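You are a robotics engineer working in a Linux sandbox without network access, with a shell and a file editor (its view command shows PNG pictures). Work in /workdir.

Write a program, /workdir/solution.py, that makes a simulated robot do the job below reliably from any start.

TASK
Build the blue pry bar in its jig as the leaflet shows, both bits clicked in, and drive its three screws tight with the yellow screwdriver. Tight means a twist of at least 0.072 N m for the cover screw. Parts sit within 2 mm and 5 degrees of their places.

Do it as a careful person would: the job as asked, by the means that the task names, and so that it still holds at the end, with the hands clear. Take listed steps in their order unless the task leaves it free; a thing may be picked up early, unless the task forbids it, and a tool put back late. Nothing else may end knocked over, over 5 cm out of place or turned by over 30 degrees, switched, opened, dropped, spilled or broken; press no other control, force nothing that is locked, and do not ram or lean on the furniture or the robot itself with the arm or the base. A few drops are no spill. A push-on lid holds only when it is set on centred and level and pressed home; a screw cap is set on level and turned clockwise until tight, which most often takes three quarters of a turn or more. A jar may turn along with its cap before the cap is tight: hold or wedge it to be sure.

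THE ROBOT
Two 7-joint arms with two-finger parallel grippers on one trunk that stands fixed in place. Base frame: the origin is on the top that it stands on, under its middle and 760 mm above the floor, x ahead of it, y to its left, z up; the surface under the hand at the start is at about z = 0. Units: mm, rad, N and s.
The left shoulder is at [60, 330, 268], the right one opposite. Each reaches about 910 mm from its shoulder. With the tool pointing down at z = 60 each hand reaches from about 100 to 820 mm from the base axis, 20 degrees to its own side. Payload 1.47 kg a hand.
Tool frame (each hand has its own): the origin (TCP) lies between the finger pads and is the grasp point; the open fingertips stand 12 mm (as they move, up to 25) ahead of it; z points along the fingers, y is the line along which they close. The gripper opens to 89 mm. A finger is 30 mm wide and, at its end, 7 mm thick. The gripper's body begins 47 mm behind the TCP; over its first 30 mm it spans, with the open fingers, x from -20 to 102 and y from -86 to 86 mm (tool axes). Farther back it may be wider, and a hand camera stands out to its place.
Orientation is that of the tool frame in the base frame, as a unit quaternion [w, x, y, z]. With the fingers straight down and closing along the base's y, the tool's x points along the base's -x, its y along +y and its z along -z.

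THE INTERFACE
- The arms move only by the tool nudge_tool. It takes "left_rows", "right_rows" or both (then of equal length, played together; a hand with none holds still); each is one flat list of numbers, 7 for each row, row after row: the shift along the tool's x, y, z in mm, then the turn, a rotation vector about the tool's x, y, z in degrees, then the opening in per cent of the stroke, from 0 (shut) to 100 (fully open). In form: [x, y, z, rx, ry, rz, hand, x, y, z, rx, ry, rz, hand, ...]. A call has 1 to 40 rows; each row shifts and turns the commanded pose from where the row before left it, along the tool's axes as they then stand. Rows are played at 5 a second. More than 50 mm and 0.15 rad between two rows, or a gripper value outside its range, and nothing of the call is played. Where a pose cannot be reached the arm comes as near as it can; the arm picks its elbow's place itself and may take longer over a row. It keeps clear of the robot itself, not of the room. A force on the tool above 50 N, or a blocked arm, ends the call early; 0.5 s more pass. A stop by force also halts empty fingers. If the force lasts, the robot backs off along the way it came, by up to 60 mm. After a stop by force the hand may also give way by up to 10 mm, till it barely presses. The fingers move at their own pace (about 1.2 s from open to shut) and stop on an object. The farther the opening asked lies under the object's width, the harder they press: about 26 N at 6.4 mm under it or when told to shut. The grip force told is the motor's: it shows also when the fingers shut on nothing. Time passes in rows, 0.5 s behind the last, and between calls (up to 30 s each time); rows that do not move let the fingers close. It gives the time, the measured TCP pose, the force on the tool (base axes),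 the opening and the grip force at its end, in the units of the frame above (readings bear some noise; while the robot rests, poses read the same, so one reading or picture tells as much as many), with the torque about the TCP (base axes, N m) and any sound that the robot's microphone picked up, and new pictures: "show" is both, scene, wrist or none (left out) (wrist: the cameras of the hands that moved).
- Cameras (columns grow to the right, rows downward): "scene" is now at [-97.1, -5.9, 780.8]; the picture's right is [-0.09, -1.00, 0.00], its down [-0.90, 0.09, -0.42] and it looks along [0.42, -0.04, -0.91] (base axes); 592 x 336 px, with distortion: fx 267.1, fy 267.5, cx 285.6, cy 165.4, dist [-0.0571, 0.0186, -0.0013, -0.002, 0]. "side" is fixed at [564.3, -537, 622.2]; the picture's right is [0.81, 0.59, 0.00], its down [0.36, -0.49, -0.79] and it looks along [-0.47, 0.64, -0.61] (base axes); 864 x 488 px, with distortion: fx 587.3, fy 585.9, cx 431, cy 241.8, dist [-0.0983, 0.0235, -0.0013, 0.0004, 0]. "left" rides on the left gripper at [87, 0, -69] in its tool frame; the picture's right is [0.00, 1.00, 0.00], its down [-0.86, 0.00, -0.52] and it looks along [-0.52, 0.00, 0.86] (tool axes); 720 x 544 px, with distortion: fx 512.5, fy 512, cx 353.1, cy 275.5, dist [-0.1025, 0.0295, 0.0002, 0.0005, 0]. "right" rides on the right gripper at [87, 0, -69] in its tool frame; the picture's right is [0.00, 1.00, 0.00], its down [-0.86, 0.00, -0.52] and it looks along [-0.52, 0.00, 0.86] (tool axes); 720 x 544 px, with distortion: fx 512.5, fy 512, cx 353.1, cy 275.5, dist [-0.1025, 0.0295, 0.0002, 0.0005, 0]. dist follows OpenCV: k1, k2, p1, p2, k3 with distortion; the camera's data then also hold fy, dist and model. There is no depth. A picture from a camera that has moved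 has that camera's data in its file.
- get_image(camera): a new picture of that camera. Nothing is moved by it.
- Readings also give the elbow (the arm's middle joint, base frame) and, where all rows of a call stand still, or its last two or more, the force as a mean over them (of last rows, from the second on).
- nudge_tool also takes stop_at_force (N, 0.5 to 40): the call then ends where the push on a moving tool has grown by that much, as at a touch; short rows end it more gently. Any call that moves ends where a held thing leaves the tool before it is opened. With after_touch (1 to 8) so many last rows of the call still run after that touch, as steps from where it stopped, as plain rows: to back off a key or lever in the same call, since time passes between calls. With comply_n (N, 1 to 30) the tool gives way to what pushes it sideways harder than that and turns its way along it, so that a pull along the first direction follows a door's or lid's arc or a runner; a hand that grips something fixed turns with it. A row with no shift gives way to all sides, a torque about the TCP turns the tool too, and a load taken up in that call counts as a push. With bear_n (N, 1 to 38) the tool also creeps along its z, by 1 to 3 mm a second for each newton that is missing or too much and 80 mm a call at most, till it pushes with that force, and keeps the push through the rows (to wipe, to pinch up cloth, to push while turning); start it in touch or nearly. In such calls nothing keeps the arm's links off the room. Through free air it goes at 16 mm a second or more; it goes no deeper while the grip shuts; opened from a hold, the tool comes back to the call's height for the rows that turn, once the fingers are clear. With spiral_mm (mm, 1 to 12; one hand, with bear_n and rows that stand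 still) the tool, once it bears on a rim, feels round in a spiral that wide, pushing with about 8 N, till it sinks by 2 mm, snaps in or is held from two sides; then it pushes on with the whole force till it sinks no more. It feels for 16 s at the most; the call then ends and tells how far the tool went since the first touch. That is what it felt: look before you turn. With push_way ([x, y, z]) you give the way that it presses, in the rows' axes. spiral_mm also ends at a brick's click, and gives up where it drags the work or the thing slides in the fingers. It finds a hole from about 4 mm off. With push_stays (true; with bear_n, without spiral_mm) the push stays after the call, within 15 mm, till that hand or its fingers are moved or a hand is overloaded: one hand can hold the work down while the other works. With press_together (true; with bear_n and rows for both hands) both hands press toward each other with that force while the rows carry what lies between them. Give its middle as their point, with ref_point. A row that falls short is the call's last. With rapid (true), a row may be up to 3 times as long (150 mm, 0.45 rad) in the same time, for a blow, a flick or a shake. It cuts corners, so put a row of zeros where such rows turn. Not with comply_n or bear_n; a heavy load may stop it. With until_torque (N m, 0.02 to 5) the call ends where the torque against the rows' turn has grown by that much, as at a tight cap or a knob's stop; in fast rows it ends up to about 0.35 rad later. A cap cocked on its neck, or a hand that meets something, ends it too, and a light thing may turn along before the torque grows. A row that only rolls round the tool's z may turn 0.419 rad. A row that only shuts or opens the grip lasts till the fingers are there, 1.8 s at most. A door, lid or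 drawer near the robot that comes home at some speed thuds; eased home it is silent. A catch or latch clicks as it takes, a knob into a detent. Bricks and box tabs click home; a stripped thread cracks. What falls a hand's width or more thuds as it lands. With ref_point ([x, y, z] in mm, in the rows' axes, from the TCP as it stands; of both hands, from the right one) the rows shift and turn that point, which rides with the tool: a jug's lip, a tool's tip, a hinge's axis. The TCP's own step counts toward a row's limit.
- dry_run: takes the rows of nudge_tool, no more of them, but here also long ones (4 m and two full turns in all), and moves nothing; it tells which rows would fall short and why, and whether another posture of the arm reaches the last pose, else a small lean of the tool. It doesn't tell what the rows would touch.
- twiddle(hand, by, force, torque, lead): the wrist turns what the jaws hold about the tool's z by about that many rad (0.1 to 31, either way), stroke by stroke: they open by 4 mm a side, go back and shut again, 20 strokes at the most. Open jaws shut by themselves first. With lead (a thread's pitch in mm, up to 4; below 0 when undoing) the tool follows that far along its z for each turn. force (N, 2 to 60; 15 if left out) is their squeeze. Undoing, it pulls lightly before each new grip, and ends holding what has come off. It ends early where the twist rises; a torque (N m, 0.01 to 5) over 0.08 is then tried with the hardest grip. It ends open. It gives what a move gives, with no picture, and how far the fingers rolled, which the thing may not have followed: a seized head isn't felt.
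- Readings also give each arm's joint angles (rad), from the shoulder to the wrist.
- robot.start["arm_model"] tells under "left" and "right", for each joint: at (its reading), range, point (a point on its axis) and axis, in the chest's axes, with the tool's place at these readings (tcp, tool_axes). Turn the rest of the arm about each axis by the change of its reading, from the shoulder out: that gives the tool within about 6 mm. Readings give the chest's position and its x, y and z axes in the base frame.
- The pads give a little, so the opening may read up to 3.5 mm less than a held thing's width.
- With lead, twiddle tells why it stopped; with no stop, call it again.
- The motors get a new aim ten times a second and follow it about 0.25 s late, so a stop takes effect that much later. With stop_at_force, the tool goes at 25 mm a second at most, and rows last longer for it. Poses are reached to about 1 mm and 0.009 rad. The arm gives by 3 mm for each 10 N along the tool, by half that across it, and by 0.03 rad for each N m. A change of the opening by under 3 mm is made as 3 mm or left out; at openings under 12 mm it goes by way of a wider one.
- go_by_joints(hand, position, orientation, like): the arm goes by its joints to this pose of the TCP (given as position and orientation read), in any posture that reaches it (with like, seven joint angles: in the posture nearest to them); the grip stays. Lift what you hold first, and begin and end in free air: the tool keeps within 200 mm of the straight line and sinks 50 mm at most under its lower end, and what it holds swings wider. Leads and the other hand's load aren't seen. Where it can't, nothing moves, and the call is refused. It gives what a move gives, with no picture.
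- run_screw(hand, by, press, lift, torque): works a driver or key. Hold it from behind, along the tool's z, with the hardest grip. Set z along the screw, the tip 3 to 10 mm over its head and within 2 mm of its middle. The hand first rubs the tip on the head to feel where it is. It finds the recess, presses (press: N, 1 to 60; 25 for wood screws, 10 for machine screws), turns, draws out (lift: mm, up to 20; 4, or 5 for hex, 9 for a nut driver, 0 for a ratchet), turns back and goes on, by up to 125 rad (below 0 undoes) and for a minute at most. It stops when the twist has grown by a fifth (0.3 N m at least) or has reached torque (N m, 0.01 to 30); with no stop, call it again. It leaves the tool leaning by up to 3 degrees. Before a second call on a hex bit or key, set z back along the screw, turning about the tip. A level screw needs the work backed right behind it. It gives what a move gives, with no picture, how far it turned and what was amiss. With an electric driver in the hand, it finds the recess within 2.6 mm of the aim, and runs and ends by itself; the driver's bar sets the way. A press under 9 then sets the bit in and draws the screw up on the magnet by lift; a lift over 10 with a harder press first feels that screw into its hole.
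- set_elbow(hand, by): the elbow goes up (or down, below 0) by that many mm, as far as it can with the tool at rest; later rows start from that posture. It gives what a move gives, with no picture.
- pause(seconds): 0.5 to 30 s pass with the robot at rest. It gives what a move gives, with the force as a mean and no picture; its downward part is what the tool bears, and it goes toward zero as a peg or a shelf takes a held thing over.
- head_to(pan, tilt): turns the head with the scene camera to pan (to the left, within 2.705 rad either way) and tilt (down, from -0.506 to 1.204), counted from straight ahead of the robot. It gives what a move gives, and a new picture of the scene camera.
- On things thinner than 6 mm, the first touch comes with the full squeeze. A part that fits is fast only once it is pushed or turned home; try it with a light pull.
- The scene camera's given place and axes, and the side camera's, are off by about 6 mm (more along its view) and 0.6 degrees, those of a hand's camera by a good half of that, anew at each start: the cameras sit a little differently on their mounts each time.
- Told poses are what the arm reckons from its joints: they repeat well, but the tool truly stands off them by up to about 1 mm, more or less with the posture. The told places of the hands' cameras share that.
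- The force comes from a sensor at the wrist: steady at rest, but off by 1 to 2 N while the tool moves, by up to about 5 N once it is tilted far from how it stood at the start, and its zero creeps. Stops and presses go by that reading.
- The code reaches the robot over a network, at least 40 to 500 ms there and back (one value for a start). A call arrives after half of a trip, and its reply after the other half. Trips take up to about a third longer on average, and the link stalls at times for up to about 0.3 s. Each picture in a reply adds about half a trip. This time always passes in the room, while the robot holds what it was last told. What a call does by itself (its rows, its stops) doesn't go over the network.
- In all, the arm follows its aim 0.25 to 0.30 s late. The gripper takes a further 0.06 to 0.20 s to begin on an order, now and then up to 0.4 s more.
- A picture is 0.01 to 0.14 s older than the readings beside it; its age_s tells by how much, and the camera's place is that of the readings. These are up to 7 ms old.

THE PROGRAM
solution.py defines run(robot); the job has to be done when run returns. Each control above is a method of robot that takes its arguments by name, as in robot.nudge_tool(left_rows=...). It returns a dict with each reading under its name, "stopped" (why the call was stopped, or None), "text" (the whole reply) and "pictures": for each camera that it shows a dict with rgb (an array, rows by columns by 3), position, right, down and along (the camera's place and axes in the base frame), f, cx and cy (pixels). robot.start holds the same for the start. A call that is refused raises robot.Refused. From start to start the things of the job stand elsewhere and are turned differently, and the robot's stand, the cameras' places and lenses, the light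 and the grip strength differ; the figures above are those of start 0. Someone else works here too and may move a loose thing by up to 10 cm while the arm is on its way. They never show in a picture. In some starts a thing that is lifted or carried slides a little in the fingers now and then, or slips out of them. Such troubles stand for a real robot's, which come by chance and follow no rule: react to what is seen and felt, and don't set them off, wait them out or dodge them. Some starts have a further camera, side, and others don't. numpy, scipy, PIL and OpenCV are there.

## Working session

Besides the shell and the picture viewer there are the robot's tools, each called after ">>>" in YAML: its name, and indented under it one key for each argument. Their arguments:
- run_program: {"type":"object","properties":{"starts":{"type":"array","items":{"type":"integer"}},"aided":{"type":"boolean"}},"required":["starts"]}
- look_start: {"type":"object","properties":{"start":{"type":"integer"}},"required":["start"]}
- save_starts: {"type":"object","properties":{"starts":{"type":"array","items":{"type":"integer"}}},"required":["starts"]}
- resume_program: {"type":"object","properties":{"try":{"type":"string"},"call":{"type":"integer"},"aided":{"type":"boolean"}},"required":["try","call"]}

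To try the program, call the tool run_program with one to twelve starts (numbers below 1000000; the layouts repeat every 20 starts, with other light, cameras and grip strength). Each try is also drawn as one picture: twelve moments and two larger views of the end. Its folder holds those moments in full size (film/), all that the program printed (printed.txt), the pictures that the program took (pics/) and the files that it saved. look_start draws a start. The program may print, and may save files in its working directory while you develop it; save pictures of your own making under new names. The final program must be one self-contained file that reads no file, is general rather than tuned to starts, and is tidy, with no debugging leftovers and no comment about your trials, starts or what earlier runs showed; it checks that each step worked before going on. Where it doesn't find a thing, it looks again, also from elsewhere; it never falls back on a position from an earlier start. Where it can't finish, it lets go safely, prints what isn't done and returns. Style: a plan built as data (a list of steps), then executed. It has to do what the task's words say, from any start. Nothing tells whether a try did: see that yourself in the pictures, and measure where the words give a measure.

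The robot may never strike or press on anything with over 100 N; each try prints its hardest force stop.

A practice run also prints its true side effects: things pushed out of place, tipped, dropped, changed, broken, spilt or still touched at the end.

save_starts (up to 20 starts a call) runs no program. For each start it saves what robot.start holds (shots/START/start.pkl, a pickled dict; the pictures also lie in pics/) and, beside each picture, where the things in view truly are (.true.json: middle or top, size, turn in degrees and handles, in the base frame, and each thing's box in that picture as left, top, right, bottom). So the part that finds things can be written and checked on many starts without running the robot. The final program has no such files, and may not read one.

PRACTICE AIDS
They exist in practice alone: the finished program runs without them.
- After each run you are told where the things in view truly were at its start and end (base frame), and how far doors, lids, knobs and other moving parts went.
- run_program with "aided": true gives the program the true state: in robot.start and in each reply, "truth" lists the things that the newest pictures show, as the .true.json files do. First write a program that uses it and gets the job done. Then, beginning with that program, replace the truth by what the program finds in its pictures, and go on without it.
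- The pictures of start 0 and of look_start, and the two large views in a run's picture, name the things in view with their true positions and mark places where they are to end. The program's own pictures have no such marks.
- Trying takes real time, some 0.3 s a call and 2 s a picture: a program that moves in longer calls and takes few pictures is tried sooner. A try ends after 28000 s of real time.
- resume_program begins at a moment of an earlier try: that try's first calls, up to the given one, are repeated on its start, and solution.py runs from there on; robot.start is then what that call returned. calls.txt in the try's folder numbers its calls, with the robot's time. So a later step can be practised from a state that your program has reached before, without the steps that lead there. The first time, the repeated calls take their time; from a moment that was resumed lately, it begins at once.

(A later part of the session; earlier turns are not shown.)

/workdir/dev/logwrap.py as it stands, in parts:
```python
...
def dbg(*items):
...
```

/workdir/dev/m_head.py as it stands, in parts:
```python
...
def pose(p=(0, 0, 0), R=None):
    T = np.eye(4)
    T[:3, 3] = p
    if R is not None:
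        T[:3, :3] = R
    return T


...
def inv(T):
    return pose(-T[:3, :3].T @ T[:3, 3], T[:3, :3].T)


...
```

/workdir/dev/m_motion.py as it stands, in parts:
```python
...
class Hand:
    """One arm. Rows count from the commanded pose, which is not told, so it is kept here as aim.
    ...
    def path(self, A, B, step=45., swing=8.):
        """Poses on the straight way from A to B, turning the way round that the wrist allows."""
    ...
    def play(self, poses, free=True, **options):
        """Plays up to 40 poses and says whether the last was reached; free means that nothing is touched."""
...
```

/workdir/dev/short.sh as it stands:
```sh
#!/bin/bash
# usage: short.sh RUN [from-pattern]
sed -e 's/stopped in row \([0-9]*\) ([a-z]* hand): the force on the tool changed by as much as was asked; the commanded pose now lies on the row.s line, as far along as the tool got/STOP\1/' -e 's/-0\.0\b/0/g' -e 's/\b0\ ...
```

```bash
cd /workdir; cat dev/call.py; python3 dev/call.py 025_start42 right 12 13 14 15 16 | cut -c1-330; echo; python3 dev/call.py 025_start44 left 48 49 68 69 70 71 72 73 74 | cut -c1-330
```

```text
import sys,re
t=open('/workdir/runs/%s/replies.txt'%sys.argv[1]).read(); side=sys.argv[2]
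for n in sys.argv[3:]:
    b=re.search(r'^#%s .*?(?=^#\d|\Z)'%n,t,re.S|re.M).group(0).split('\n')
    other='left' if side=='right' else 'right'
    print(b[0][:150]); print('   ',' | '.join(l.replace(side+'_','') for l in b[1:] if l and not l.startswith((other,'chest','head pan','truth')) and 'orientation' not in l and 'elbow' not in l and 'joint ang' not in l and 'picture' not in l)[:1100])
#12 nudge_tool {'right_rows': '14 rows, last [0.0, 0.0, 0.0, -0.0, 0.0, 0.0, 90.0]', 'stop_at_force': 5}
    time_s: 43.6 | position: [197.8, -165.1, 24.9] | wrist_force: [0.2, 0.0, 0.2] | wrist_torque: [0.0, 0.03, 0.0] | finger_gap: 80.0 | grip_force: 0.1 | right joints allow a turn about the tool's z of: [0.0, -6.283]
#13 nudge_tool {'right_rows': '2 rows, last [0.0, 0.0, 0.0, 0.0, 0.0, 0.0, 0.0]'}
    time_s: 45.4 | position: [198.0, -165.0, 25.0] | wrist_force: [0.8, 1.3, 0.1] | mean force: [0.05, -0.09, 1.03] | wrist_torque: [-0.07, 0.39, -0.27] | finger_gap: 66.0 | grip_force: 22.7 | right joints allow a turn about the tool's z of: [0.0, -6.283]
#14 nudge_tool {'right_rows': '14 rows, last [0.0, 0.0, 0.0, 0.0, 0.0, 0.0, 0.0]', 'stop_at_force': 14}
    time_s: 46.8 | position: [198.6, -164.8, 24.4] | wrist_force: [3.4, -0.1, 0.1] | wrist_torque: [0.01, 0.31, 0.07] | finger_gap: 66.0 | grip_force: 22.7 | right joints allow a turn about the tool's z of: [0.0, -6.283] | stopped in row 3 (right hand): the force on the tool changed by as much as was asked; the commanded pose no
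#15 nudge_tool {'right_rows': '2 rows, last [0.0, 0.0, 0.0, 0.0, 0.0, 0.0, 90.0]'}
    time_s: 48.4 | position: [198.4, -164.8, 24.3] | wrist_force: [0.0, 0.0, 0.2] | mean force: [0.2, -0.05, 0.19] | wrist_torque: [0.01, 0.02, 0.0] | finger_gap: 80.0 | grip_force: 0.0 | right joints allow a turn about the tool's z of: [0.0, -6.283]
#16 nudge_tool {'right_rows': '5 rows, last [0.0, 0.0, 0.0, 0.0, 0.0, 0.0, 90.0]'}
    time_s: 50.2 | position: [198.4, -165.2, 50.0] | wrist_force: [0.1, 0.1, 0.0] | wrist_torque: [-0.01, 0.01, 0.0] | finger_gap: 80.0 | grip_force: 0.0 | right joints allow a turn about the tool's z of: [0.175, -6.283]

#48 nudge_tool {'left_rows': '2 rows, last [0.0, 0.0, 0.0, 0.0, 0.0, 0.0, 0.0]'}
    time_s: 132.4 | position: [185.0, -199.0, 24.7] | wrist_force: [-0.3, 0.1, 0.0] | mean force: [0.14, -0.07, 0.49] | wrist_torque: [-0.19, -0.26, 0.12] | finger_gap: 65.9 | grip_force: 25.2 | left joints allow a turn about the tool's z of: [3.491, -3.84]
#49 nudge_tool {'left_rows': '19 rows, last [0.0, 0.0, 0.0, 0.0, 0.0, 0.0, 0.0]', 'stop_at_force': 14}
    time_s: 134.0 | position: [186.6, -198.8, 24.4] | wrist_force: [1.8, 0.6, 0.9] | wrist_torque: [0.25, 0.33, -0.25] | finger_gap: 65.9 | grip_force: 24.2 | left joints allow a turn about the tool's z of: [3.491, -3.84] | stopped in row 5 (left hand): the force on the tool changed by as much as was asked; the commanded pose no
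#68 nudge_tool {'left_rows': '2 rows, last [0.0, 0.0, 0.0, 0.0, 0.0, 0.0, 100.0]'}
    time_s: 172.9 | position: [187.6, -199.7, 94.4] | wrist_force: [0.1, -0.3, -0.2] | mean force: [0.11, -0.31, -0.22] | wrist_torque: [0.05, 0.0, 0.01] | finger_gap: 88.8 | grip_force: 0.0 | left joints allow a turn about the tool's z of: [3.491, -3.84]
#69 nudge_tool {'left_rows': '5 rows, last [0.0, 0.0, 0.0, 0.0, 0.0, 0.0, 100.0]'}
    time_s: 174.7 | position: [187.8, -198.8, 124.8] | wrist_force: [0.2, -0.1, -0.3] | wrist_torque: [0.03, 0.02, 0.01] | finger_gap: 88.8 | grip_force: 0.3 | left joints allow a turn about the tool's z of: [2.967, -3.84]
#70 nudge_tool {'left_rows': '3 rows, last [0.0, 0.0, 0.0, 0.0, 0.0, 0.0, 100.0]'}
    time_s: 176.0 | position: [187.3, -199.0, 200.1] | wrist_force: [0.1, -0.2, -0.5] | wrist_torque: [0.04, 0.0, 0.01] | finger_gap: 88.8 | grip_force: 0.1 | left joints allow a turn about the tool's z of: [2.793, -3.491]
#71 go_by_joints {'hand': 'left', 'position': [315.0, 130.0, 320.0], 'orientation': [-0.21643961393810288, 5.97808890069884e-17, 0.9762960071199334, 1
    time_s: 179.4 | position: [315.0, 129.9, 319.6] | wrist_force: [0.1, -0.1, -0.8] | wrist_torque: [0.02, 0.05, 0.0] | finger_gap: 88.8 | grip_force: 0.1
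#72 nudge_tool {'left_rows': '2 rows, last [0.0, 0.0, 0.0, 0.0, 0.0, 0.0, 100.0]', 'show': 'wrist'}
    time_s: 180.5 | position: [315.2, 130.0, 319.8] | wrist_force: [0.1, -0.3, -0.7] | wrist_torque: [0.04, 0.04, -0.01] | finger_gap: 88.8 | grip_force: 0.0 | left joints allow a turn about the tool's z of: [0.524, -5.76]
#73 nudge_tool {'left_rows': '5 rows, last [0.0, 0.0, 0.0, 0.0, 0.0, 0.0, 100.0]', 'show': 'wrist'}
    time_s: 182.4 | position: [315.4, -50.4, 320.5] | wrist_force: [0.0, -0.2, -0.8] | wrist_torque: [0.04, 0.04, 0.0] | finger_gap: 88.8 | grip_force: 0.1 | left joints allow a turn about the tool's z of: [0.698, -5.411]
#74 nudge_tool {'left_rows': '5 rows, last [0.0, 0.0, 0.0, 0.0, 0.0, 0.0, 100.0]', 'show': 'wrist'}
    time_s: 184.5 | position: [314.6, -217.6, 320.7] | wrist_force: [0.0, -0.3, -0.4] | wrist_torque: [0.04, 0.03, -0.01] | finger_gap: 88.8 | grip_force: 0.1 | left hand out of reach, approached as far as the arm can: row 4 (row 4: the arm is stretched; short by 12.0 mm and 0.0 rad) | left joints allow a turn about the tool's z
```

```bash
cd /workdir; python3 dev/call.py 025_start53 left 111 112 113 114 115 116 | cut -c1-330; echo;  python3 dev/call.py 025_start40 left 158 159 160 161 162 163 | cut -c1-330
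```

```text
#111 go_by_joints {'hand': 'left', 'position': [293.34523779156063, 563.3452377915607, 390.0], 'orientation': [0.0, 0.9238795325112867, 0.382683432365
    time_s: 260.8 | position: [295.0, 563.2, 389.4] | wrist_force: [0.2, -0.5, 0.0] | wrist_torque: [0.06, 0.03, 0.0] | finger_gap: 88.8 | grip_force: 0.2
#112 go_by_joints {'hand': 'left', 'position': [289.8097038856279, 100.19029611437205, 390.0], 'orientation': [0.0, 0.9238795325112867, -0.38268343236
    time_s: 263.4 | position: [290.5, 100.3, 389.8] | wrist_force: [0.4, 0.0, -0.3] | wrist_torque: [0.0, 0.07, 0.0] | finger_gap: 88.8 | grip_force: 0.0
#113 go_by_joints {'hand': 'left', 'position': [315.0, 130.0, 320.0], 'orientation': [-0.21643961393810288, 5.97808890069884e-17, 0.9762960071199334, 
    time_s: 267.9 | position: [315.0, 130.5, 319.8] | wrist_force: [0.0, 0.3, 0.0] | wrist_torque: [-0.04, 0.0, 0.03] | finger_gap: 88.8 | grip_force: 0.1
#114 nudge_tool {'left_rows': '2 rows, last [0.0, 0.0, 0.0, 0.0, 0.0, 0.0, 100.0]', 'show': 'wrist'}
    time_s: 269.0 | position: [314.7, 129.3, 319.8] | wrist_force: [0.0, 0.4, -0.1] | wrist_torque: [-0.06, 0.01, 0.03] | finger_gap: 88.8 | grip_force: 0.0 | left joints allow a turn about the tool's z of: [0.524, -5.76]
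#115 nudge_tool {'left_rows': '5 rows, last [0.0, 0.0, 0.0, 0.0, 0.0, 0.0, 100.0]', 'show': 'wrist'}
    time_s: 270.9 | position: [314.6, -50.8, 320.2] | wrist_force: [-0.4, 0.6, -0.2] | wrist_torque: [-0.08, -0.04, 0.04] | finger_gap: 88.8 | grip_force: 0.2 | left joints allow a turn about the tool's z of: [0.698, -5.411]
#116 nudge_tool {'left_rows': '5 rows, last [0.0, 0.0, 0.0, 0.0, 0.0, 0.0, 100.0]', 'show': 'wrist'}
    time_s: 273.1 | position: [314.5, -217.6, 319.4] | wrist_force: [-0.2, 0.4, 0.1] | wrist_torque: [-0.05, -0.02, 0.02] | finger_gap: 88.8 | grip_force: 0.0 | left hand out of reach, approached as far as the arm can: row 4 (row 4: the arm is stretched; short by 12.0 mm and 0.0 rad) | left joints allow a turn about the tool's z

#158 nudge_tool {'left_rows': '5 rows, last [0.0, 0.0, 0.0, 0.0, 0.0, 0.0, 9.0]'}
    time_s: 359.8 | position: [219.6, -61.0, 109.4] | wrist_force: [-0.1, 0.1, 0.2] | wrist_torque: [-0.01, -0.01, -0.03] | finger_gap: 8.1 | grip_force: 0.0 | left joints allow a turn about the tool's z of: [2.094, -3.84]
#159 nudge_tool {'left_rows': '4 rows, last [0.0, 0.0, 0.0, 0.0, 0.0, 0.0, 100.0]'}
    time_s: 361.3 | position: [219.6, -61.5, 200.9] | wrist_force: [0.0, 0.5, 0.3] | wrist_torque: [-0.06, 0.0, -0.02] | finger_gap: 87.7 | grip_force: 0.1 | left joints allow a turn about the tool's z of: [2.094, -3.84]
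#160 go_by_joints {'hand': 'left', 'position': [315.0, 130.0, 320.0], 'orientation': [-0.21643961393810288, 5.97808890069884e-17, 0.9762960071199334, 
    time_s: 364.1 | position: [315.0, 130.0, 320.6] | wrist_force: [-0.1, 0.1, 0.1] | wrist_torque: [-0.02, -0.01, -0.01] | finger_gap: 88.3 | grip_force: 0.1
#161 nudge_tool {'left_rows': '2 rows, last [0.0, 0.0, 0.0, 0.0, 0.0, 0.0, 100.0]', 'show': 'wrist'}
    time_s: 365.3 | position: [315.3, 129.4, 319.3] | wrist_force: [0.0, 0.2, 0.2] | wrist_torque: [-0.03, 0.0, -0.02] | finger_gap: 88.3 | grip_force: 0.1 | left joints allow a turn about the tool's z of: [0.524, -5.76]
#162 nudge_tool {'left_rows': '5 rows, last [0.0, 0.0, 0.0, 0.0, 0.0, 0.0, 100.0]', 'show': 'wrist'}
    time_s: 367.3 | position: [314.6, -50.5, 319.3] | wrist_force: [-0.2, 0.4, 0.0] | wrist_torque: [-0.06, -0.03, 0.01] | finger_gap: 88.3 | grip_force: 0.1 | left joints allow a turn about the tool's z of: [0.698, -5.411]
#163 nudge_tool {'left_rows': '5 rows, last [0.0, 0.0, 0.0, 0.0, 0.0, 0.0, 100.0]', 'show': 'wrist'}
    time_s: 369.8 | position: [314.5, -217.7, 319.1] | wrist_force: [0.0, 0.3, 0.1] | wrist_torque: [-0.06, 0.0, 0.0] | finger_gap: 88.3 | grip_force: 0.1 | left hand out of reach, approached as far as the arm can: row 4 (row 4: the arm is stretched; short by 12.0 mm and 0.0 rad) | left joints allow a turn about the tool's z of:
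```

```bash
cd /workdir; grep -l "slid " runs/*/dbg.txt; grep -h "slid " runs/*/dbg.txt | cut -c1-150
```

```text
runs/025_start42/dbg.txt
runs/025_start44/dbg.txt
#14   slid 31.31 [3.4, -0.1, 0.1] 66.00 stopped in row 3 (right hand): the force on the tool changed by as much as was asked; the commanded pose now l
#29   slid 31.20 [-0.3, 0.5, 0.7] 66.00 stopped in row 3 (right hand): the force on the tool changed by as much as was asked; the commanded pose now l
#44   slid 29.74 [1.7, 3.1, -0.6] 66.00 stopped in row 3 (right hand): the force on the tool changed by as much as was asked; the commanded pose now l
#49   slid 42.25 [1.8, 0.6, 0.9] 65.90 stopped in row 5 (left hand): the force on the tool changed by as much as was asked; the commanded pose now lie
#64   slid 41.72 [1.1, 0.9, 1.2] 65.90 stopped in row 5 (left hand): the force on the tool changed by as much as was asked; the commanded pose now lie
```

```bash
cd /workdir; cat dev/build.sh dev/resume.sh dev/logwrap.py; cat dev/m_head.py
```

```text
#!/bin/bash
# usage: build.sh [-l] files...   (-l adds the dev logging wrapper)
cd /workdir/dev
if [ "$1" = "-l" ]; then shift; L=logwrap.py; fi
cat m_head.py m_shapes.py m_vision.py $(ls m_find.py 2>/dev/null) m_motion.py "$@" $L > ../solution.py
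python3 -c "import ast;ast.parse(open('/workdir/solution.py').read())"
#!/bin/bash
# usage: resume.sh RUNDIR STEP [skip steps, comma separated] [extra file] -> builds solution.py that resumes there; prints the call number
/workdir/dev/build.sh -l m_job.py $4
python3 - "$1" "$2" "$3" <<'P'
import sys,pickle,base64
f='/workdir/runs/%s/state%02d.pkl'%(sys.argv[1],int(sys.argv[2])); b=open(f,'rb').read()
s=open('/workdir/solution.py').read().replace('RESUME = None','RESUME = %r'%base64.b64encode(b).decode()).replace('SKIP = ()','SKIP = [%s]'%sys.argv[3])
open('/workdir/solution.py','w').write(s); print('call',pickle.loads(b)['call'])
P


# ---- dev logging
import pickle as _pk, base64 as _b64, time as _time
RESUME = None
SKIP = ()
class _Log:
    def __init__(s, robot):
        s._r = robot; s.start = robot.start; s.Refused = robot.Refused; s.n = 0; s.f = open('replies.txt', 'w')
    def __getattr__(s, name):
        fn = getattr(s._r, name)
        def call(**kw):
            s.n += 1
            brief = {k: (v if 'rows' not in k else '%d rows, last %s' % (len(v) // 7, np.round(v[-7:], 1).tolist())) for k, v in kw.items()}
            s.f.write('#%d %s %s\n' % (s.n, name, brief))
            try:
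                r = fn(**kw)
            except s.Refused as e:
                s.f.write('REFUSED %s\n' % e); s.f.flush(); raise
            s.f.write(r['text'] + '\n'); s.f.flush()
            for l in r['text'].split('\n'):
                if 'heard' in l: dbg('HEARD', l)
            if r.get('pictures'):
                d = dict(r); d['pictures'] = {c: dict(p, rgb=cv2.imencode('.png', p['rgb'])[1]) for c, p in r['pictures'].items()}
                d['mounts'] = {h.name: h.mount for h in _HANDS}; d['tints'] = {h.name: h.tint for h in _HANDS}
                d['state'] = _state(_JOB[0]) if _JOB else None
                _pk.dump(d, open('v%03d.pkl' % s.n, 'wb'))
            if 'truth' in r: s.truth = r['truth'] or s.truth
            return r
        return call
_HANDS = []; _JOB = []
_DBG = open('dbg.txt', 'w')
def dbg(*items):
    def text(v):
        if isinstance(v, np.ndarray) and v.shape == (4, 4):
            return '[%s|%s]' % (' '.join('%.1f' % x for x in v[:3, 3]), ' '.join('%.1f' % x for x in Rotation.from_matrix(v[:3, :3]).as_euler('xyz', degrees=True)))
        if isinstance(v, np.ndarray): return str(v.round(1).tolist())
        return '%.2f' % v if isinstance(v, float) else str(v)
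    print('#%d' % LOG.n, *map(text, items), file=_DBG, flush=True)


def _state(job):
    d = {k: v for k, v in vars(job).items() if k not in ('left', 'right', 'robot', 'hand', 'surveyed', 'tried')}
    return dict(job=d, hand=job.hand and job.hand.name,
                hands={h.name: {k: v for k, v in vars(h).items() if k not in ('robot', 'reply')} for h in (job.left, job.right)})
_init0 = Hand.__init__
def _init(self, *a):
    _init0(self, *a); _HANDS.append(self)
Hand.__init__ = _init
_carry0 = carry_out
_STEP = [0]
def carry_out(job, *step):
    k = _STEP[0]; _STEP[0] += 1
    _JOB[:] = [job]
    if RESUME:
        st = _pk.loads(_b64.b64decode(RESUME))
        if k < st['step']: return None
        if k == st['step']:
            vars(job).update(st['job']); LOG.n = st['call']
            for h in (job.left, job.right): vars(h).update(st['hands'][h.name])
            job.hand = st['hand'] and getattr(job, st['hand'])
    if k in SKIP: return None
    _pk.dump(dict(_state(job), step=k, call=LOG.n), open('state%02d.pkl' % k, 'wb'))
    dbg('== step', k, step[1:] or step[0].__name__, 'cpu %.0f' % _time.process_time())
    return _carry0(job, *step)
_run0 = run
def run(robot):
    r = _Log(robot); r.truth = robot.start.get('truth')
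    globals()['LOG'] = r
    try:
        _run0(r)
    except Exception as e:
        import traceback
        dbg(traceback.format_exc()); print('CRASH', repr(e)[:200])
import copy

import cv2
import numpy as np
from scipy.spatial import ConvexHull
from scipy.spatial.transform import Rotation


# ---------------------------------------------------------------- poses (4 x 4 matrices; mm and degrees)

def rot(axis, degrees):
    return Rotation.from_euler(axis, degrees, degrees=True).as_matrix()


def turn(vector):
    """The rotation matrix of a rotation vector in degrees."""
    return Rotation.from_rotvec(np.array(vector, float), degrees=True).as_matrix()


def turn_of(R):
    return Rotation.from_matrix(R).as_rotvec(degrees=True)


def pose(p=(0, 0, 0), R=None):
    T = np.eye(4)
    T[:3, 3] = p
    if R is not None:
        T[:3, :3] = R
    return T


def flat(x, y, z, yaw=0.):
    return pose((x, y, z), rot('z', yaw))


def inv(T):
    return pose(-T[:3, :3].T @ T[:3, 3], T[:3, :3].T)


def carry(T, points):
    return np.asarray(points, float) @ T[:3, :3].T + T[:3, 3]


def raised(T, dz):
    return pose((0, 0, dz)) @ T


def norm(v):
    return np.linalg.norm(v, axis=-1)


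def unit(v):
    v = np.asarray(v, float)
    return v / np.maximum(norm(v), 1e-9)[..., None]


def wrap(degrees):
    return (degrees + 180.) % 360. - 180.


def bearing(v):
    return float(np.degrees(np.arctan2(v[1], v[0])))


def angle(a, b):
    return float(np.degrees(np.arccos(np.clip(unit(a) @ unit(b), -1, 1))))


def steps(reach, step):
    """Evenly spaced values from -reach to reach, 0 among them."""
    n = int(np.ceil(reach / step))
    return np.arange(-n, n + 1) * float(step)


UP = np.array([0., 0., 1.])
```

```bash
cd /workdir; cat > dev/x_slide.py <<'E'


def run(robot):
    h = Hand(robot, 'right')
    h.opening = 0
    start = h.at
    def say(tag):
        dbg(tag, inv(start) @ h.at, (h.at - start)[:3, 3], h.force, np.array(h.reply['right_wrist_torque']) * 10, h.gap, h.reply['stopped'])
    say('start')
    for k in range(6):
        h.play([pose((1.2, 0, 0)) @ h.aim] * 2, False); say('x %d' % k)
    for k in range(3):
        h.play([pose((0, 0, 1.2)) @ h.aim] * 2, False); say('z %d' % k)
    for k in range(3):
        h.play([pose((1.5, 0, 0)) @ h.aim] * 2, False); say('x %d' % k)
    h.play(h.path(h.aim, pose((20, 0, 0)) @ h.aim, 2.5), False, stop_at_force=14); say('feel')
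    h.play([h.aim] * 2, False, show='wrist'); say('look')
E
dev/build.sh -l m_job.py x_slide.py; grep -n "^1[2-4]\b\|^ *1[2-4] " runs/025_start42/calls.txt | cut -c1-100; head -3 runs/025_start42/calls.txt | cut -c1-200
```

```text
12:12 43.6 s nudge_tool
13:13 45.4 s nudge_tool
14:14 46.8 s nudge_tool
1 3.7 s go_by_joints
2 6.5 s go_by_joints
3 9.3 s go_by_joints
```

>>> resume_program:
  try: "025_start42"
  call: 13

```text
start 42: the program ran to its end; ended at 64 s after 14 calls; force stops 0; side effects: pb jig is still touched; picture: runs/026_start42/film.png
truly, at the start (base frame, mm): pry bar jig middle [198.0, -257.0, 15.0], turned -90.0 degrees; pry bar back plate middle [247.0, 93.0, 24.0], turned -92.0 degrees; pry bar core middle [289.0, 86.0, 19.0], turned -92.0 degrees; pry bar cover plate middle [331.0, 90.0, 17.0], turned -92.0 degrees; pocket clip middle [207.0, 163.0, 19.0], turned -92.0 degrees; red banded bit middle [205.0, 109.0, 19.0], turned -92.0 degrees; green banded bit middle [204.0, 78.0, 19.0], turned -92.0 degrees; cover screw middle [218.0, -71.0, 8.0], turned -38.0 degrees; cover screw middle [202.0, 17.0, 18.0], turned -92.0 degrees; cover screw middle [202.0, -11.0, 18.0], turned -92.0 degrees; pry bar leaflet middle [475.0, -100.0, 133.0], turned -90.0 degrees; cross screwdriver middle [302.0, -266.0, 15.0], turned -102.0 degrees; parts board middle [268.0, 87.0, 11.0], turned -92.0 degrees; threadlocker cap middle [585.0, -430.0, 67.0], turned -80.0 degrees; steel parts dish middle [360.0, 305.0, 21.0], turned -90.0 degrees; threadlocker stick middle [585.0, -430.0, 34.0], turned -80.0 degrees
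truly, at the end (base frame, mm): pry bar jig middle [222.0, -260.0, 15.0], turned -93.0 degrees; pry bar back plate middle [247.0, 93.0, 24.0], turned -92.0 degrees; pry bar core middle [289.0, 86.0, 19.0], turned -92.0 degrees; pry bar cover plate middle [331.0, 90.0, 17.0], turned -92.0 degrees; pocket clip middle [207.0, 163.0, 19.0], turned -92.0 degrees; red banded bit middle [205.0, 109.0, 19.0], turned -92.0 degrees; green banded bit middle [204.0, 78.0, 19.0], turned -92.0 degrees; cover screw middle [218.0, -71.0, 8.0], turned -38.0 degrees; cover screw middle [202.0, 17.0, 18.0], turned -92.0 degrees; cover screw middle [202.0, -11.0, 18.0], turned -92.0 degrees; cross screwdriver middle [302.0, -266.0, 15.0], turned -102.0 degrees; pry bar leaflet middle [475.0, -100.0, 133.0], turned -90.0 degrees; parts board middle [268.0, 87.0, 11.0], turned -92.0 degrees; cross screwdriver middle [304.0, -485.0, 11.0], turned 3.0 degrees; flat screwdriver middle [309.0, -535.0, 11.0], turned -2.0 degrees; bunch of keys middle [630.0, -60.0, 3.0], turned -60.0 degrees
truly, parts that move: kitchen scale tare button slides from 0 (shut) to 2 (open) mm: -0 at the start, -0 to -0 on the way, -0 at the end; calliper slide slides from 0 (shut) to 100 (open) mm: -0 at the start, -0 to -0 on the way, -0 at the end
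```

```bash
cd /workdir; dev/short.sh 026_start42 . 200
```

```text
#0 start [0 0 0|0 0 0] [0, 0, 0] [0.8, 1.3, 0.1] [-0.7, 3.9, -2.7] 66.00 None
#1 x 0 [0 -0.4 0.5|-0.4 0.1 0.1] [0.4, 0, -0.5] [-1.9, 2.1, 0.3] [0.2, -1.7, 0.1] 66.00 None
#2 x 1 [0.2 -1.8 0.5|-0.2 0.1 0.5] [1.8, -0.2, -0.5] [-0.8, 4.0, -0.3] [-1.5, 3.6, -4.1] 66.00 None
#3 x 2 [0.1 -3.0 0.8|-0.2 0.1 0.6] [3.0, -0.1, -0.8] [-2.6, 2.7, 0.3] [-0.2, 4.2, -5.3] 66.00 None
#4 x 3 [0.3 -4.1 1.1|-0.2 0.1 1.0] [4.1, -0.3, -1.1] [-6.5, -1.0, 3.0] [2.4, -3.6, -3.7] 66.00 None
#5 x 4 [0.6 -4.8 0.9|-0.4 0.1 1.1] [4.8, -0.6, -0.9] [-3.8, 2.1, 0.4] [-1.7, 4.6, -5.6] 66.00 None
#6 x 5 [0.9 -5.3 1.2|-0.5 0.2 1.1] [5.3, -0.9, -1.2] [-3.8, 1.9, 0.2] [-1.9, 3.7, -5.6] 66.00 None
#7 z 0 [0.8 -6.1 1.2|-0.4 0.4 1.3] [6.1, -0.8, -1.2] [-3.1, 3.6, -1.8] [0.3, 2.6, -6.6] 66.00 None
#8 z 1 [1.1 -5.5 0.3|-0.3 0.2 1.1] [5.5, -1.1, -0.3] [-2.3, 1.6, -3.0] [1.2, 1.5, -5.0] 66.00 None
#9 z 2 [0.9 -5.9 -0.7|-0.3 0.2 1.3] [5.9, -0.9, 0.7] [-1.9, 1.6, -3.0] [0.7, 2.3, -4.7] 66.00 None
#10 x 0 [1.3 -7.5 -0.5|-0.2 0.3 1.6] [7.5, -1.3, 0.5] [-4.5, 2.8, -2.4] [0.2, 1.1, -9.1] 66.00 None
#11 x 1 [1.5 -8.7 -0.8|-0.2 0.2 1.8] [8.7, -1.5, 0.8] [-4.0, 2.3, -2.5] [0, 0.2, -7.6] 66.00 None
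#12 x 2 [1.8 -9.9 -0.3|-0.2 0.3 1.9] [9.9, -1.8, 0.3] [-4.6, 1.3, -2.6] [-0.2, 0, -8.9] 66.00 None
#13 feel [2.4 -29.0 -0.3|-0.2 0.5 1.9] [29.0, -2.4, 0.3] [-4.9, -0.3, -2.8] [-0.2, -0.8, -9.4] 66.30 None
#14 look [2.4 -29.0 -0.3|-0.2 0.5 1.9] [29.0, -2.4, 0.3] [-4.9, 0, -3.0] [0.1, -0.7, -9.6] 66.30 None
```

```bash
cd /workdir; cat dev/m_vision.py dev/m_find.py
```

```text
# ---------------------------------------------------------------- fitting shapes to pictures

def moved(T, x):
    """T shifted by x[:3] and turned by x[3:], both along its own axes."""
    return T @ pose(x[:3], turn(x[3:6]))


def pick(image, uv):
    """The image's values at these pixel places."""
    grid = uv.reshape(-1, uv.shape[-2], 2).astype(np.float32)
    rows = [cv2.remap(image, g[..., 0], g[..., 1], cv2.INTER_LINEAR) for g in np.array_split(grid, 1 + len(grid) // 30000)]
    return np.concatenate(rows).reshape(uv.shape[:-1] + image.shape[2:])


class View:
    """One picture of a hand's camera, with the poses of the camera and of the tool."""

    def __init__(self, picture, tool, gap, mount, tint):
        self.rgb, self.tool, self.gap, self.tint = picture['rgb'], tool, gap, tint
        self.camera = tool @ mount
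        self.focus = np.array([picture['f'], picture.get('fy', picture['f'])], float)
        self.centre = np.array([picture['cx'], picture['cy']], float)
        self.dist = np.array(picture.get('dist', np.zeros(5)), float)
        self.size = np.array(self.rgb.shape[1::-1])
        self.smooth = cv2.GaussianBlur(self.rgb.astype(np.float32), (0, 0), .7)
        self.blinds = [(fingers(gap), tool)]
        self.cache = {}

    def project(self, points, camera=None):
        q = carry(inv(self.camera if camera is None else camera), points)
        x, y = (np.clip(q[..., i] / np.maximum(q[..., 2], 1e-3), -1.5, 1.5) for i in (0, 1))
        k1, k2, p1, p2, k3 = self.dist
        r = x * x + y * y
        g = 1 + r * (k1 + r * (k2 + r * k3))
        bent = np.stack([x * g + 2 * p1 * x * y + p2 * (r + 2 * x * x), y * g + p1 * (r + 2 * y * y) + 2 * p2 * x * y], -1)
        return bent * self.focus + self.centre

    def sees(self, points, others=(), slack=.35):
        """Which points lie in the picture with neither a finger nor one of the other (shape, pose) before them."""
        uv = self.project(points)
        seen = ((uv > 4) & (uv < self.size - 5)).all(-1)
        for shape, T in [*self.blinds, *others]:
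            start, eye = carry(inv(T), points), carry(inv(T), self.camera[:3, 3])
            for planes in shape.solids:
                height = start @ planes[:, :3].T + planes[:, 3]
                rate = eye @ planes[:, :3].T + planes[:, 3] - height
                cross = -(height + slack) / np.where(abs(rate) < 1e-9, 1e-9, rate)
                enter = np.where(rate <= -1e-9, cross, 0).max(1).clip(0)
                leave = np.where(rate > -1e-9, cross, 1).min(1)
                seen &= leave <= enter
        return seen

    def edges(self, shape, T, others=()):
        """The points and tangents, in the shape's frame, of the edges that show when it stands at T."""
        e = shape.edges
        sight = unit(carry(inv(T), self.camera[:3, 3]) - e[:, :3])
        a, b = (sight * e[:, 6:9]).sum(1) > 0, (sight * e[:, 9:12]).sum(1) > 0
        e = e[((a != b) | (a & b & (e[:, 12] > 0))) & (abs((sight * e[:, 3:6]).sum(1)) < .97)]
        if len(e):
            e = e[self.sees(carry(T, e[:, :3]), [(shape, T), *others])]
        return e[:, :3], e[:, 3:6]

    def normals(self, T, points, tangents):
        uv = self.project(carry(T, points))
        along = unit(self.project(carry(T, points + .1 * tangents)) - uv)
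        return uv, np.c_[-along[:, 1], along[:, 0]]

    def seek(self, uv, normals, reach):
        """How far along each normal the picture's nearest strong edge lies, and how strong it is."""
        s = steps(reach + 1, .5)
        line = uv[:, None] + normals[:, None] * s[None, :, None]
        across = np.c_[normals[:, 1], -normals[:, 0]][:, None]
        profile = sum(pick(self.smooth, line + k * across) for k in (-1, 0, 1)) / 3
        slope = norm(profile[:, 2:] - profile[:, :-2]) / np.sqrt(profile[:, 1:-1].mean(2) + 20) * 11
        peak = (slope[:, 1:-1] >= slope[:, :-2]) & (slope[:, 1:-1] > slope[:, 2:])
        worth = peak * np.sqrt(slope[:, 1:-1]) * np.exp(-.6 * (s[2:-2] / reach) ** 2)
        i, n = worth.argmax(1) + 1, np.arange(len(uv))
        a, b, c = slope[n, i - 1], slope[n, i], slope[n, i + 1]
        return s[i + 1] + (.25 * (a - c) / np.minimum(a - 2 * b + c, -1e-6)).clip(-.5, .5), b * peak.any(1)

    def edge_maps(self, spread):
        """For eight ways that an edge may face, how clearly there is one within so many pixels (0 to 1)."""
        if spread not in self.cache:
            self.cache[spread] = edge_maps(self.smooth, spread)
        return self.cache[spread]

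    def search(self, shape, T, offsets, spread, others=()):
        """Of the poses that these offsets make of T, the one whose edges match best, and its score."""
        points, tangents = self.edges(shape, T, others)
        if len(points) < 8:
            return T, 0.
        keep = np.unique(np.linspace(0, len(points) - 1, 160).astype(int))
        points, tangents = points[keep], tangents[keep]
        way = facing(self.normals(T, points, tangents)[1])
        offsets = np.array(offsets, float)
        shifted = np.einsum('kij,nj->kni', turn(offsets[:, 3:]), points) + offsets[:, None, :3]
        uv = np.rint(self.project(carry(T, shifted))).astype(int).clip(0, self.size - 1)
        score = self.edge_maps(spread)[way, uv[..., 1], uv[..., 0]].mean(1)
        return moved(T, offsets[score.argmax()]), float(score.max())


def facing(normals):
    return np.rint(np.arctan2(normals[:, 1], normals[:, 0]) / np.pi * 8).astype(int) % 8


def edge_maps(image, spread):
    gx, gy = (cv2.Sobel(image, cv2.CV_32F, *d, scale=1 / 8) for d in ((1, 0), (0, 1)))
    gain = 121 / (image.mean(2) + 20)
    xx, xy, yy = ((a * b).sum(2) * gain for a, b in ((gx, gx), (gx, gy), (gy, gy)))
    strength = np.sqrt(xx + yy) + 1e-6
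    crest = (strength / cv2.dilate(strength, np.ones((3, 3), np.uint8))) ** 2
    level = strength ** 2 / (strength ** 2 + 9 ** 2) * crest
    maps = []
    for a in np.arange(8) * np.pi / 8:
        agree = ((xx - yy) * np.cos(2 * a) + 2 * xy * np.sin(2 * a)) / strength ** 2
        m = (level * agree.clip(0) ** 2).astype(np.float32)
        if spread:
            disc = cv2.getStructuringElement(cv2.MORPH_ELLIPSE, (2 * spread + 1,) * 2)
            m = cv2.GaussianBlur(cv2.dilate(m, disc), (0, 0), .5 * spread)
        maps.append(m)
    return np.array(maps)


def offsets(*ranges):
    """All combinations of (reach, step) along x, y, z and about x, y, z; None stands for no change."""
    axes = [steps(*r) if r else [0.] for r in ranges]
    return np.stack(np.meshgrid(*axes, indexing='ij'), -1).reshape(-1, 6)


def solve(residuals, x, sigma, width, rounds=4):
    """Robust Gauss-Newton with a prior of zero mean and these standard deviations on x."""
    for _ in range(rounds):
        r = residuals(x)
        J = np.array([(residuals(x + 1e-3 * d) - r) / 1e-3 for d in np.eye(len(x))]).T
        w = 1 / (1 + (r / width) ** 2) ** 2 / (3 * width) ** 2
        H = J.T @ (J * w[:, None]) + np.diag(sigma ** -2.)
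        x = x - np.linalg.solve(H, J.T @ (w * r) + x / sigma ** 2)
    return x


def matches(view, shape, T, reach, others=()):
    """Edge points of the shape at T with the places and normals of the picture's edges next to them."""
    points, tangents = view.edges(shape, T, others)
    if not len(points):
        return points, np.zeros((0, 2)), np.zeros((0, 2)), np.zeros(0)
    uv, normals = view.normals(T, points, tangents)
    away, strength = view.seek(uv, normals, reach)
    found = strength > 7
    return points[found], (uv + normals * away[:, None])[found], normals[found], np.where(found, away, np.inf)


def refine(views, shape, T, sigma, others=(), reaches=(4, 3, 2, 2), start=None):
    """The pose near T that fits the pictures best, and the share of its edges that the last one shows there."""
    x = np.zeros(6)
    if start is not None:
        D = inv(T) @ start
        x = np.r_[D[:3, 3], turn_of(D[:3, :3])]
    for reach in reaches:
        found = [(view, *matches(view, shape, moved(T, x), reach, others)[:3]) for view in views]
        if len(found[-1][1]) < 8:
            return T, 0.

        def residuals(x):
            at = moved(T, x)
            return np.concatenate([((view.project(carry(at, points)) - uv) * normals).sum(1)
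                                   for view, points, uv, normals in found])
        x = solve(residuals, x, np.array(sigma, float), max(.7, reach / 2.5))
    away = matches(views[-1], shape, moved(T, x), 2, others)[3]
    return moved(T, x), float((abs(away) < 1).sum() / (len(away) + 5))


def calibrate(views):
    """The camera's true pose on its hand, from the outline of the open fingers, and how well that was seen."""
    view = copy.copy(views[0])
    view.smooth, view.cache, view.blinds = np.max([v.smooth for v in views], 0), {}, []
    outline = fingers(view.gap)
    outline.solids = []
    T = view.search(outline, view.tool, offsets(*[(12, 1.2)] * 3, None, None, None), 4)[0]
    T, share = refine([view], outline, T, (5, 5, 5, .2, .2, .2), reaches=(6, 4, 3, 2, 2))
    return inv(T) @ view.camera, share


# ---------------------------------------------------------------- finding things

def ramp(v, low, high):
    return ((v - low) / (high - low)).clip(0, 1)


def hues(rgb, tint):
    """Red over green, yellow over blue, and how much yellower than halfway from wood to brass the pixels are."""
    r, g, b = np.moveaxis(np.log(rgb + 4), -1, 0)
    rosy, warm = r - g - tint[0], (r + g) / 2 - b - tint[1]
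    return rosy, warm, .36 * np.tanh(warm / .92) - rosy


def tint_of(views):
    """The camera's colour cast, from pictures of the dark bench with the wooden board on it."""
    rgb = np.vstack([v.smooth[:340:3, ::3].reshape(-1, 3) for v in views])
    tint = np.median(hues(rgb, (.1, .2))[:2], 1)
    rosy, warm, brassy = hues(rgb, tint)
    wood = (warm > .4) & (abs(brassy + .05) < .13) & (rgb.max(1) > 100)
    if wood.sum() > 300:
        tint[0] -= np.median(brassy[wood]) + .05
    return tint


def colours(rgb, tint):
    """For each colour's name, how well these pixels show it (0 to 1)."""
    rosy, warm, brassy = hues(rgb, tint)
    lit = ramp(rgb.max(-1), 30, 55)
    return {'blue': lit * ramp(-warm, .15, .35) * ramp(-rosy, .08, .22),
            'red': lit * ramp(rosy - .5 * warm, .1, .25) * ramp(rosy, .1, .25),
            'green': lit * ramp(-rosy, .06, .16) * ramp(warm, -.2, -.05),
            'yellow': lit * ramp(warm, .35, .6) * ramp(brassy, .03, .08) * ramp(rosy, -.1, 0),
            'gold': lit * ramp(warm, .15, .35) * ramp(brassy, -.035, .015) * ramp(rosy, -.1, 0),
            'wood': lit * ramp(warm, .25, .45) * ramp(-brassy, -.04, 0) * ramp(brassy, -.25, -.17),
            'grey': ramp(rgb.max(-1), 50, 85) * ramp(-abs(warm), -.45, -.25) * ramp(-abs(rosy), -.25, -.15)}


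def agreement(shares, names):
    """One score from the shares of each group of spots that show their colour."""
    weights = np.array([.4 if name.startswith('not') else 1. for name in names])
    return np.exp(np.tensordot(weights / weights.sum(), np.log(.1 + .9 * np.array(shares)), 1))


def colour_score(view, shape, T, others=()):
    shares = []
    for name, spots in shape.spots:
        points = carry(T, spots)
        has = colours(pick(view.smooth, view.project(points)[None])[0], view.tint)[name.split()[-1]]
        shares.append(np.where(view.sees(points, others), 1 - has if name.startswith('not') else has, .5).mean())
    return float(agreement(shares, [name for name, _ in shape.spots]))


def plan_view(view, area, z, grain):
    """The picture as seen from straight above on the level z: places, pixels, and which of them are in view."""
    x0, x1, y0, y1 = area
    places = np.stack(np.broadcast_arrays(np.arange(x0, x1, grain)[:, None], np.arange(y0, y1, grain), z), -1)
    coarse = places[::4, ::4]
    seen = view.sees(coarse.reshape(-1, 3)).reshape(coarse.shape[:2]).repeat(4, 0).repeat(4, 1)
    return places, pick(view.smooth, view.project(places)), seen[:places.shape[0], :places.shape[1]]


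def distinct(ranked, count, gap, twist=25):
    """The first so many of these (score, pose) that are not near a better one."""
    kept = []
    for score, T in ranked:
        if all(norm((T - K)[:2, 3]) > gap or angle(T[:3, 0], K[:3, 0]) > twist for _, K in kept):
            kept.append((score, T))
            if len(kept) == count:
                break
    return kept


def by_colour(view, shape, area, level, count):
    """Level poses at which the shape's colours match the picture best."""
    names, spots = zip(*shape.spots)
    reach = norm(np.vstack(spots)[:, :2]).max()
    grain, anchor = (1. if reach > 40 else .5), spots[0][len(spots[0]) // 2]
    places, rgb, seen = plan_view(view, area, level + anchor[2], grain)
    maps, rim = colours(rgb, view.tint), int(2.2 * reach / grain)
    stride = 3 if names[0] == 'blue' else 2
    seeds = np.argwhere((maps[names[0]] * seen)[::stride, ::stride] > .4) * stride
    maps = {name: np.pad(np.where(seen, maps[name.split()[-1]], .5), rim, constant_values=.5) for name in set(names)}
    yaws = np.arange(0, 360, np.degrees(2.5 * grain / reach))
    scores = np.zeros((len(yaws), len(seeds)))
    for i, yaw in enumerate(yaws):
        shares = []
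        for name, points in shape.spots:
            cells = seeds[:, None] + rim + np.rint(((points - anchor) @ rot('z', yaw).T)[:, :2] / grain).astype(int)
            has = maps[name][cells[..., 0], cells[..., 1]].mean(1)
            shares.append(1 - has if name.startswith('not') else has)
        scores[i] = agreement(shares, names)
    best = zip(*np.unravel_index(np.argsort(-scores, None)[:1500], scores.shape))
    return distinct(((scores[i, j], flat(*places[tuple(seeds[j])], yaws[i]) @ pose(-anchor)) for i, j in best), count, 6)


def settle(view, shape, T, others=(), slack=4., depth=8.):
    """Fits the shape to the picture from a rough pose; gives a score and the pose."""
    centre = shape.corners.mean(0)
    reach = norm(shape.corners - centre).max()
    sight = view.camera[:3, 3] - carry(T, centre)
    pixel = norm(sight) / view.focus[0]
    spread = int(np.clip(round(slack / pixel / 3), 1, 4))
    step = 1.3 * spread * pixel
    swing = np.degrees(step / reach)
    grid = offsets((slack, step), (slack, step), None, None, None, (min(3 * swing, 12), swing))
    stride = step * norm(sight) / reach
    tries = [view.search(shape, pose(unit(sight) * d) @ T, grid, spread, others)
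             for d in (steps(depth, stride) if depth > stride / 2 else [0])]
    start = max(tries, key=lambda t: t[1])[0]
    T, share = refine([view], shape, start, (5, 5, 3, 1.5, 1.5, 5), others, (spread + 2, 3, 2, 2))
    return share * colour_score(view, shape, T, others), T


def find_shape(view, shape, area, levels, others=()):
    """Poses that the shape may have in the picture, as (score, pose), the best first."""
    rough = [T for z in levels for score, T in by_colour(view, shape, area, z, 6) if score > .45]
    return distinct(sorted((settle(view, shape, T, others) for T in rough), key=lambda t: -t[0]), 4, 6)


def find_heads(view, area, levels):
    """Bright, grey discs of the size of a screw's head, as (score, pose) with the head at each of these levels."""
    eye, z = view.camera[:3, 3], np.median(levels)
    grain = max(.3, .6 * (eye[2] - z) / view.focus[0])
    places, rgb, seen = plan_view(view, area, z, grain)
    light = np.log(rgb[..., 2] + 15)
    grey = colours(rgb, view.tint)['grey'].astype(np.float32)
    inner, outer = (cv2.blur(light, (int(width / grain) | 1,) * 2) for width in (6, 13))
    seeds = np.argwhere(seen & (inner > outer + .02))
    if not len(seeds):
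        return []

    def ring(image, radius):
        a = np.arange(16) * np.pi / 8
        return pick(image, seeds[:, None, ::-1] + radius / grain * np.c_[np.cos(a), np.sin(a)]).T
    rim, ground = np.maximum(ring(light, 3.1), ring(light, 3.7)), np.minimum(ring(light, 4.7), ring(light, 5.3))
    step = (rim - ground).mean(0)
    even = ramp(step / (rim.std(0) + .02), 1, 7) * ramp(step / (rim.std(0) + ground.std(0) + .03), .5, 3.5)
    recess = ramp(rim.mean(0) - np.sort(ring(light, 1.9), 0)[:5].mean(0), -.12, .1)
    score = np.zeros_like(light)
    score[tuple(seeds.T)] = np.sqrt(even) * recess * ring(grey, 3.2).mean(0)
    peaks = np.argwhere((score == cv2.dilate(score, np.ones((11, 11), np.uint8))) & (score > .15))
    peaks = peaks[np.argsort(-score[tuple(peaks.T)])[:14]]
    return [(float(score[i, j]), pose(eye + (places[i, j] - eye) * (level - eye[2]) / (z - eye[2]) - 16 * UP))
            for i, j in peaks for level in levels]


def find_board(views, area):
    """Points around the rim of the wooden board."""
    plans = [plan_view(view, area, 8, 3.) for view in views]
    wood = np.max([colours(rgb, view.tint)['wood'] * seen for view, (_, rgb, seen) in zip(views, plans)], 0) > .5
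    rims = cv2.findContours(wood.astype(np.uint8), cv2.RETR_EXTERNAL, cv2.CHAIN_APPROX_NONE)[0]
    if not rims:
        return np.zeros((0, 3))
    j, i = max(rims, key=cv2.contourArea)[:, 0].T
    return plans[0][0][i, j]


def find_leaflet(views):
    """The x at which the bright leaflet rises behind the work."""
    plans = [plan_view(view, (270, 460, -190, 30), 0, 2.) for view in views]
    light = np.min([np.where(seen, rgb.mean(2), 255) for _, rgb, seen in plans], 0)
    level = np.log(np.percentile(light, 10, axis=1) + 10)
    rise = level[4:] - level[:-4]
    return float(plans[0][0][3 + np.argmax(rise > .65 * rise.max()), 0, 0])


def colour_middle(view, colour, T, reach, ys):
    """Where along the x of T the middle of a patch of this colour lies."""
    xs = steps(reach, .1)
    points = carry(T, [[(x, y, 0) for x in xs] for y in ys])
    has = colours(pick(view.smooth, view.project(points)), view.tint)[colour].sum(0)
    return float(has @ xs / (has.sum() + 1e-6))
```

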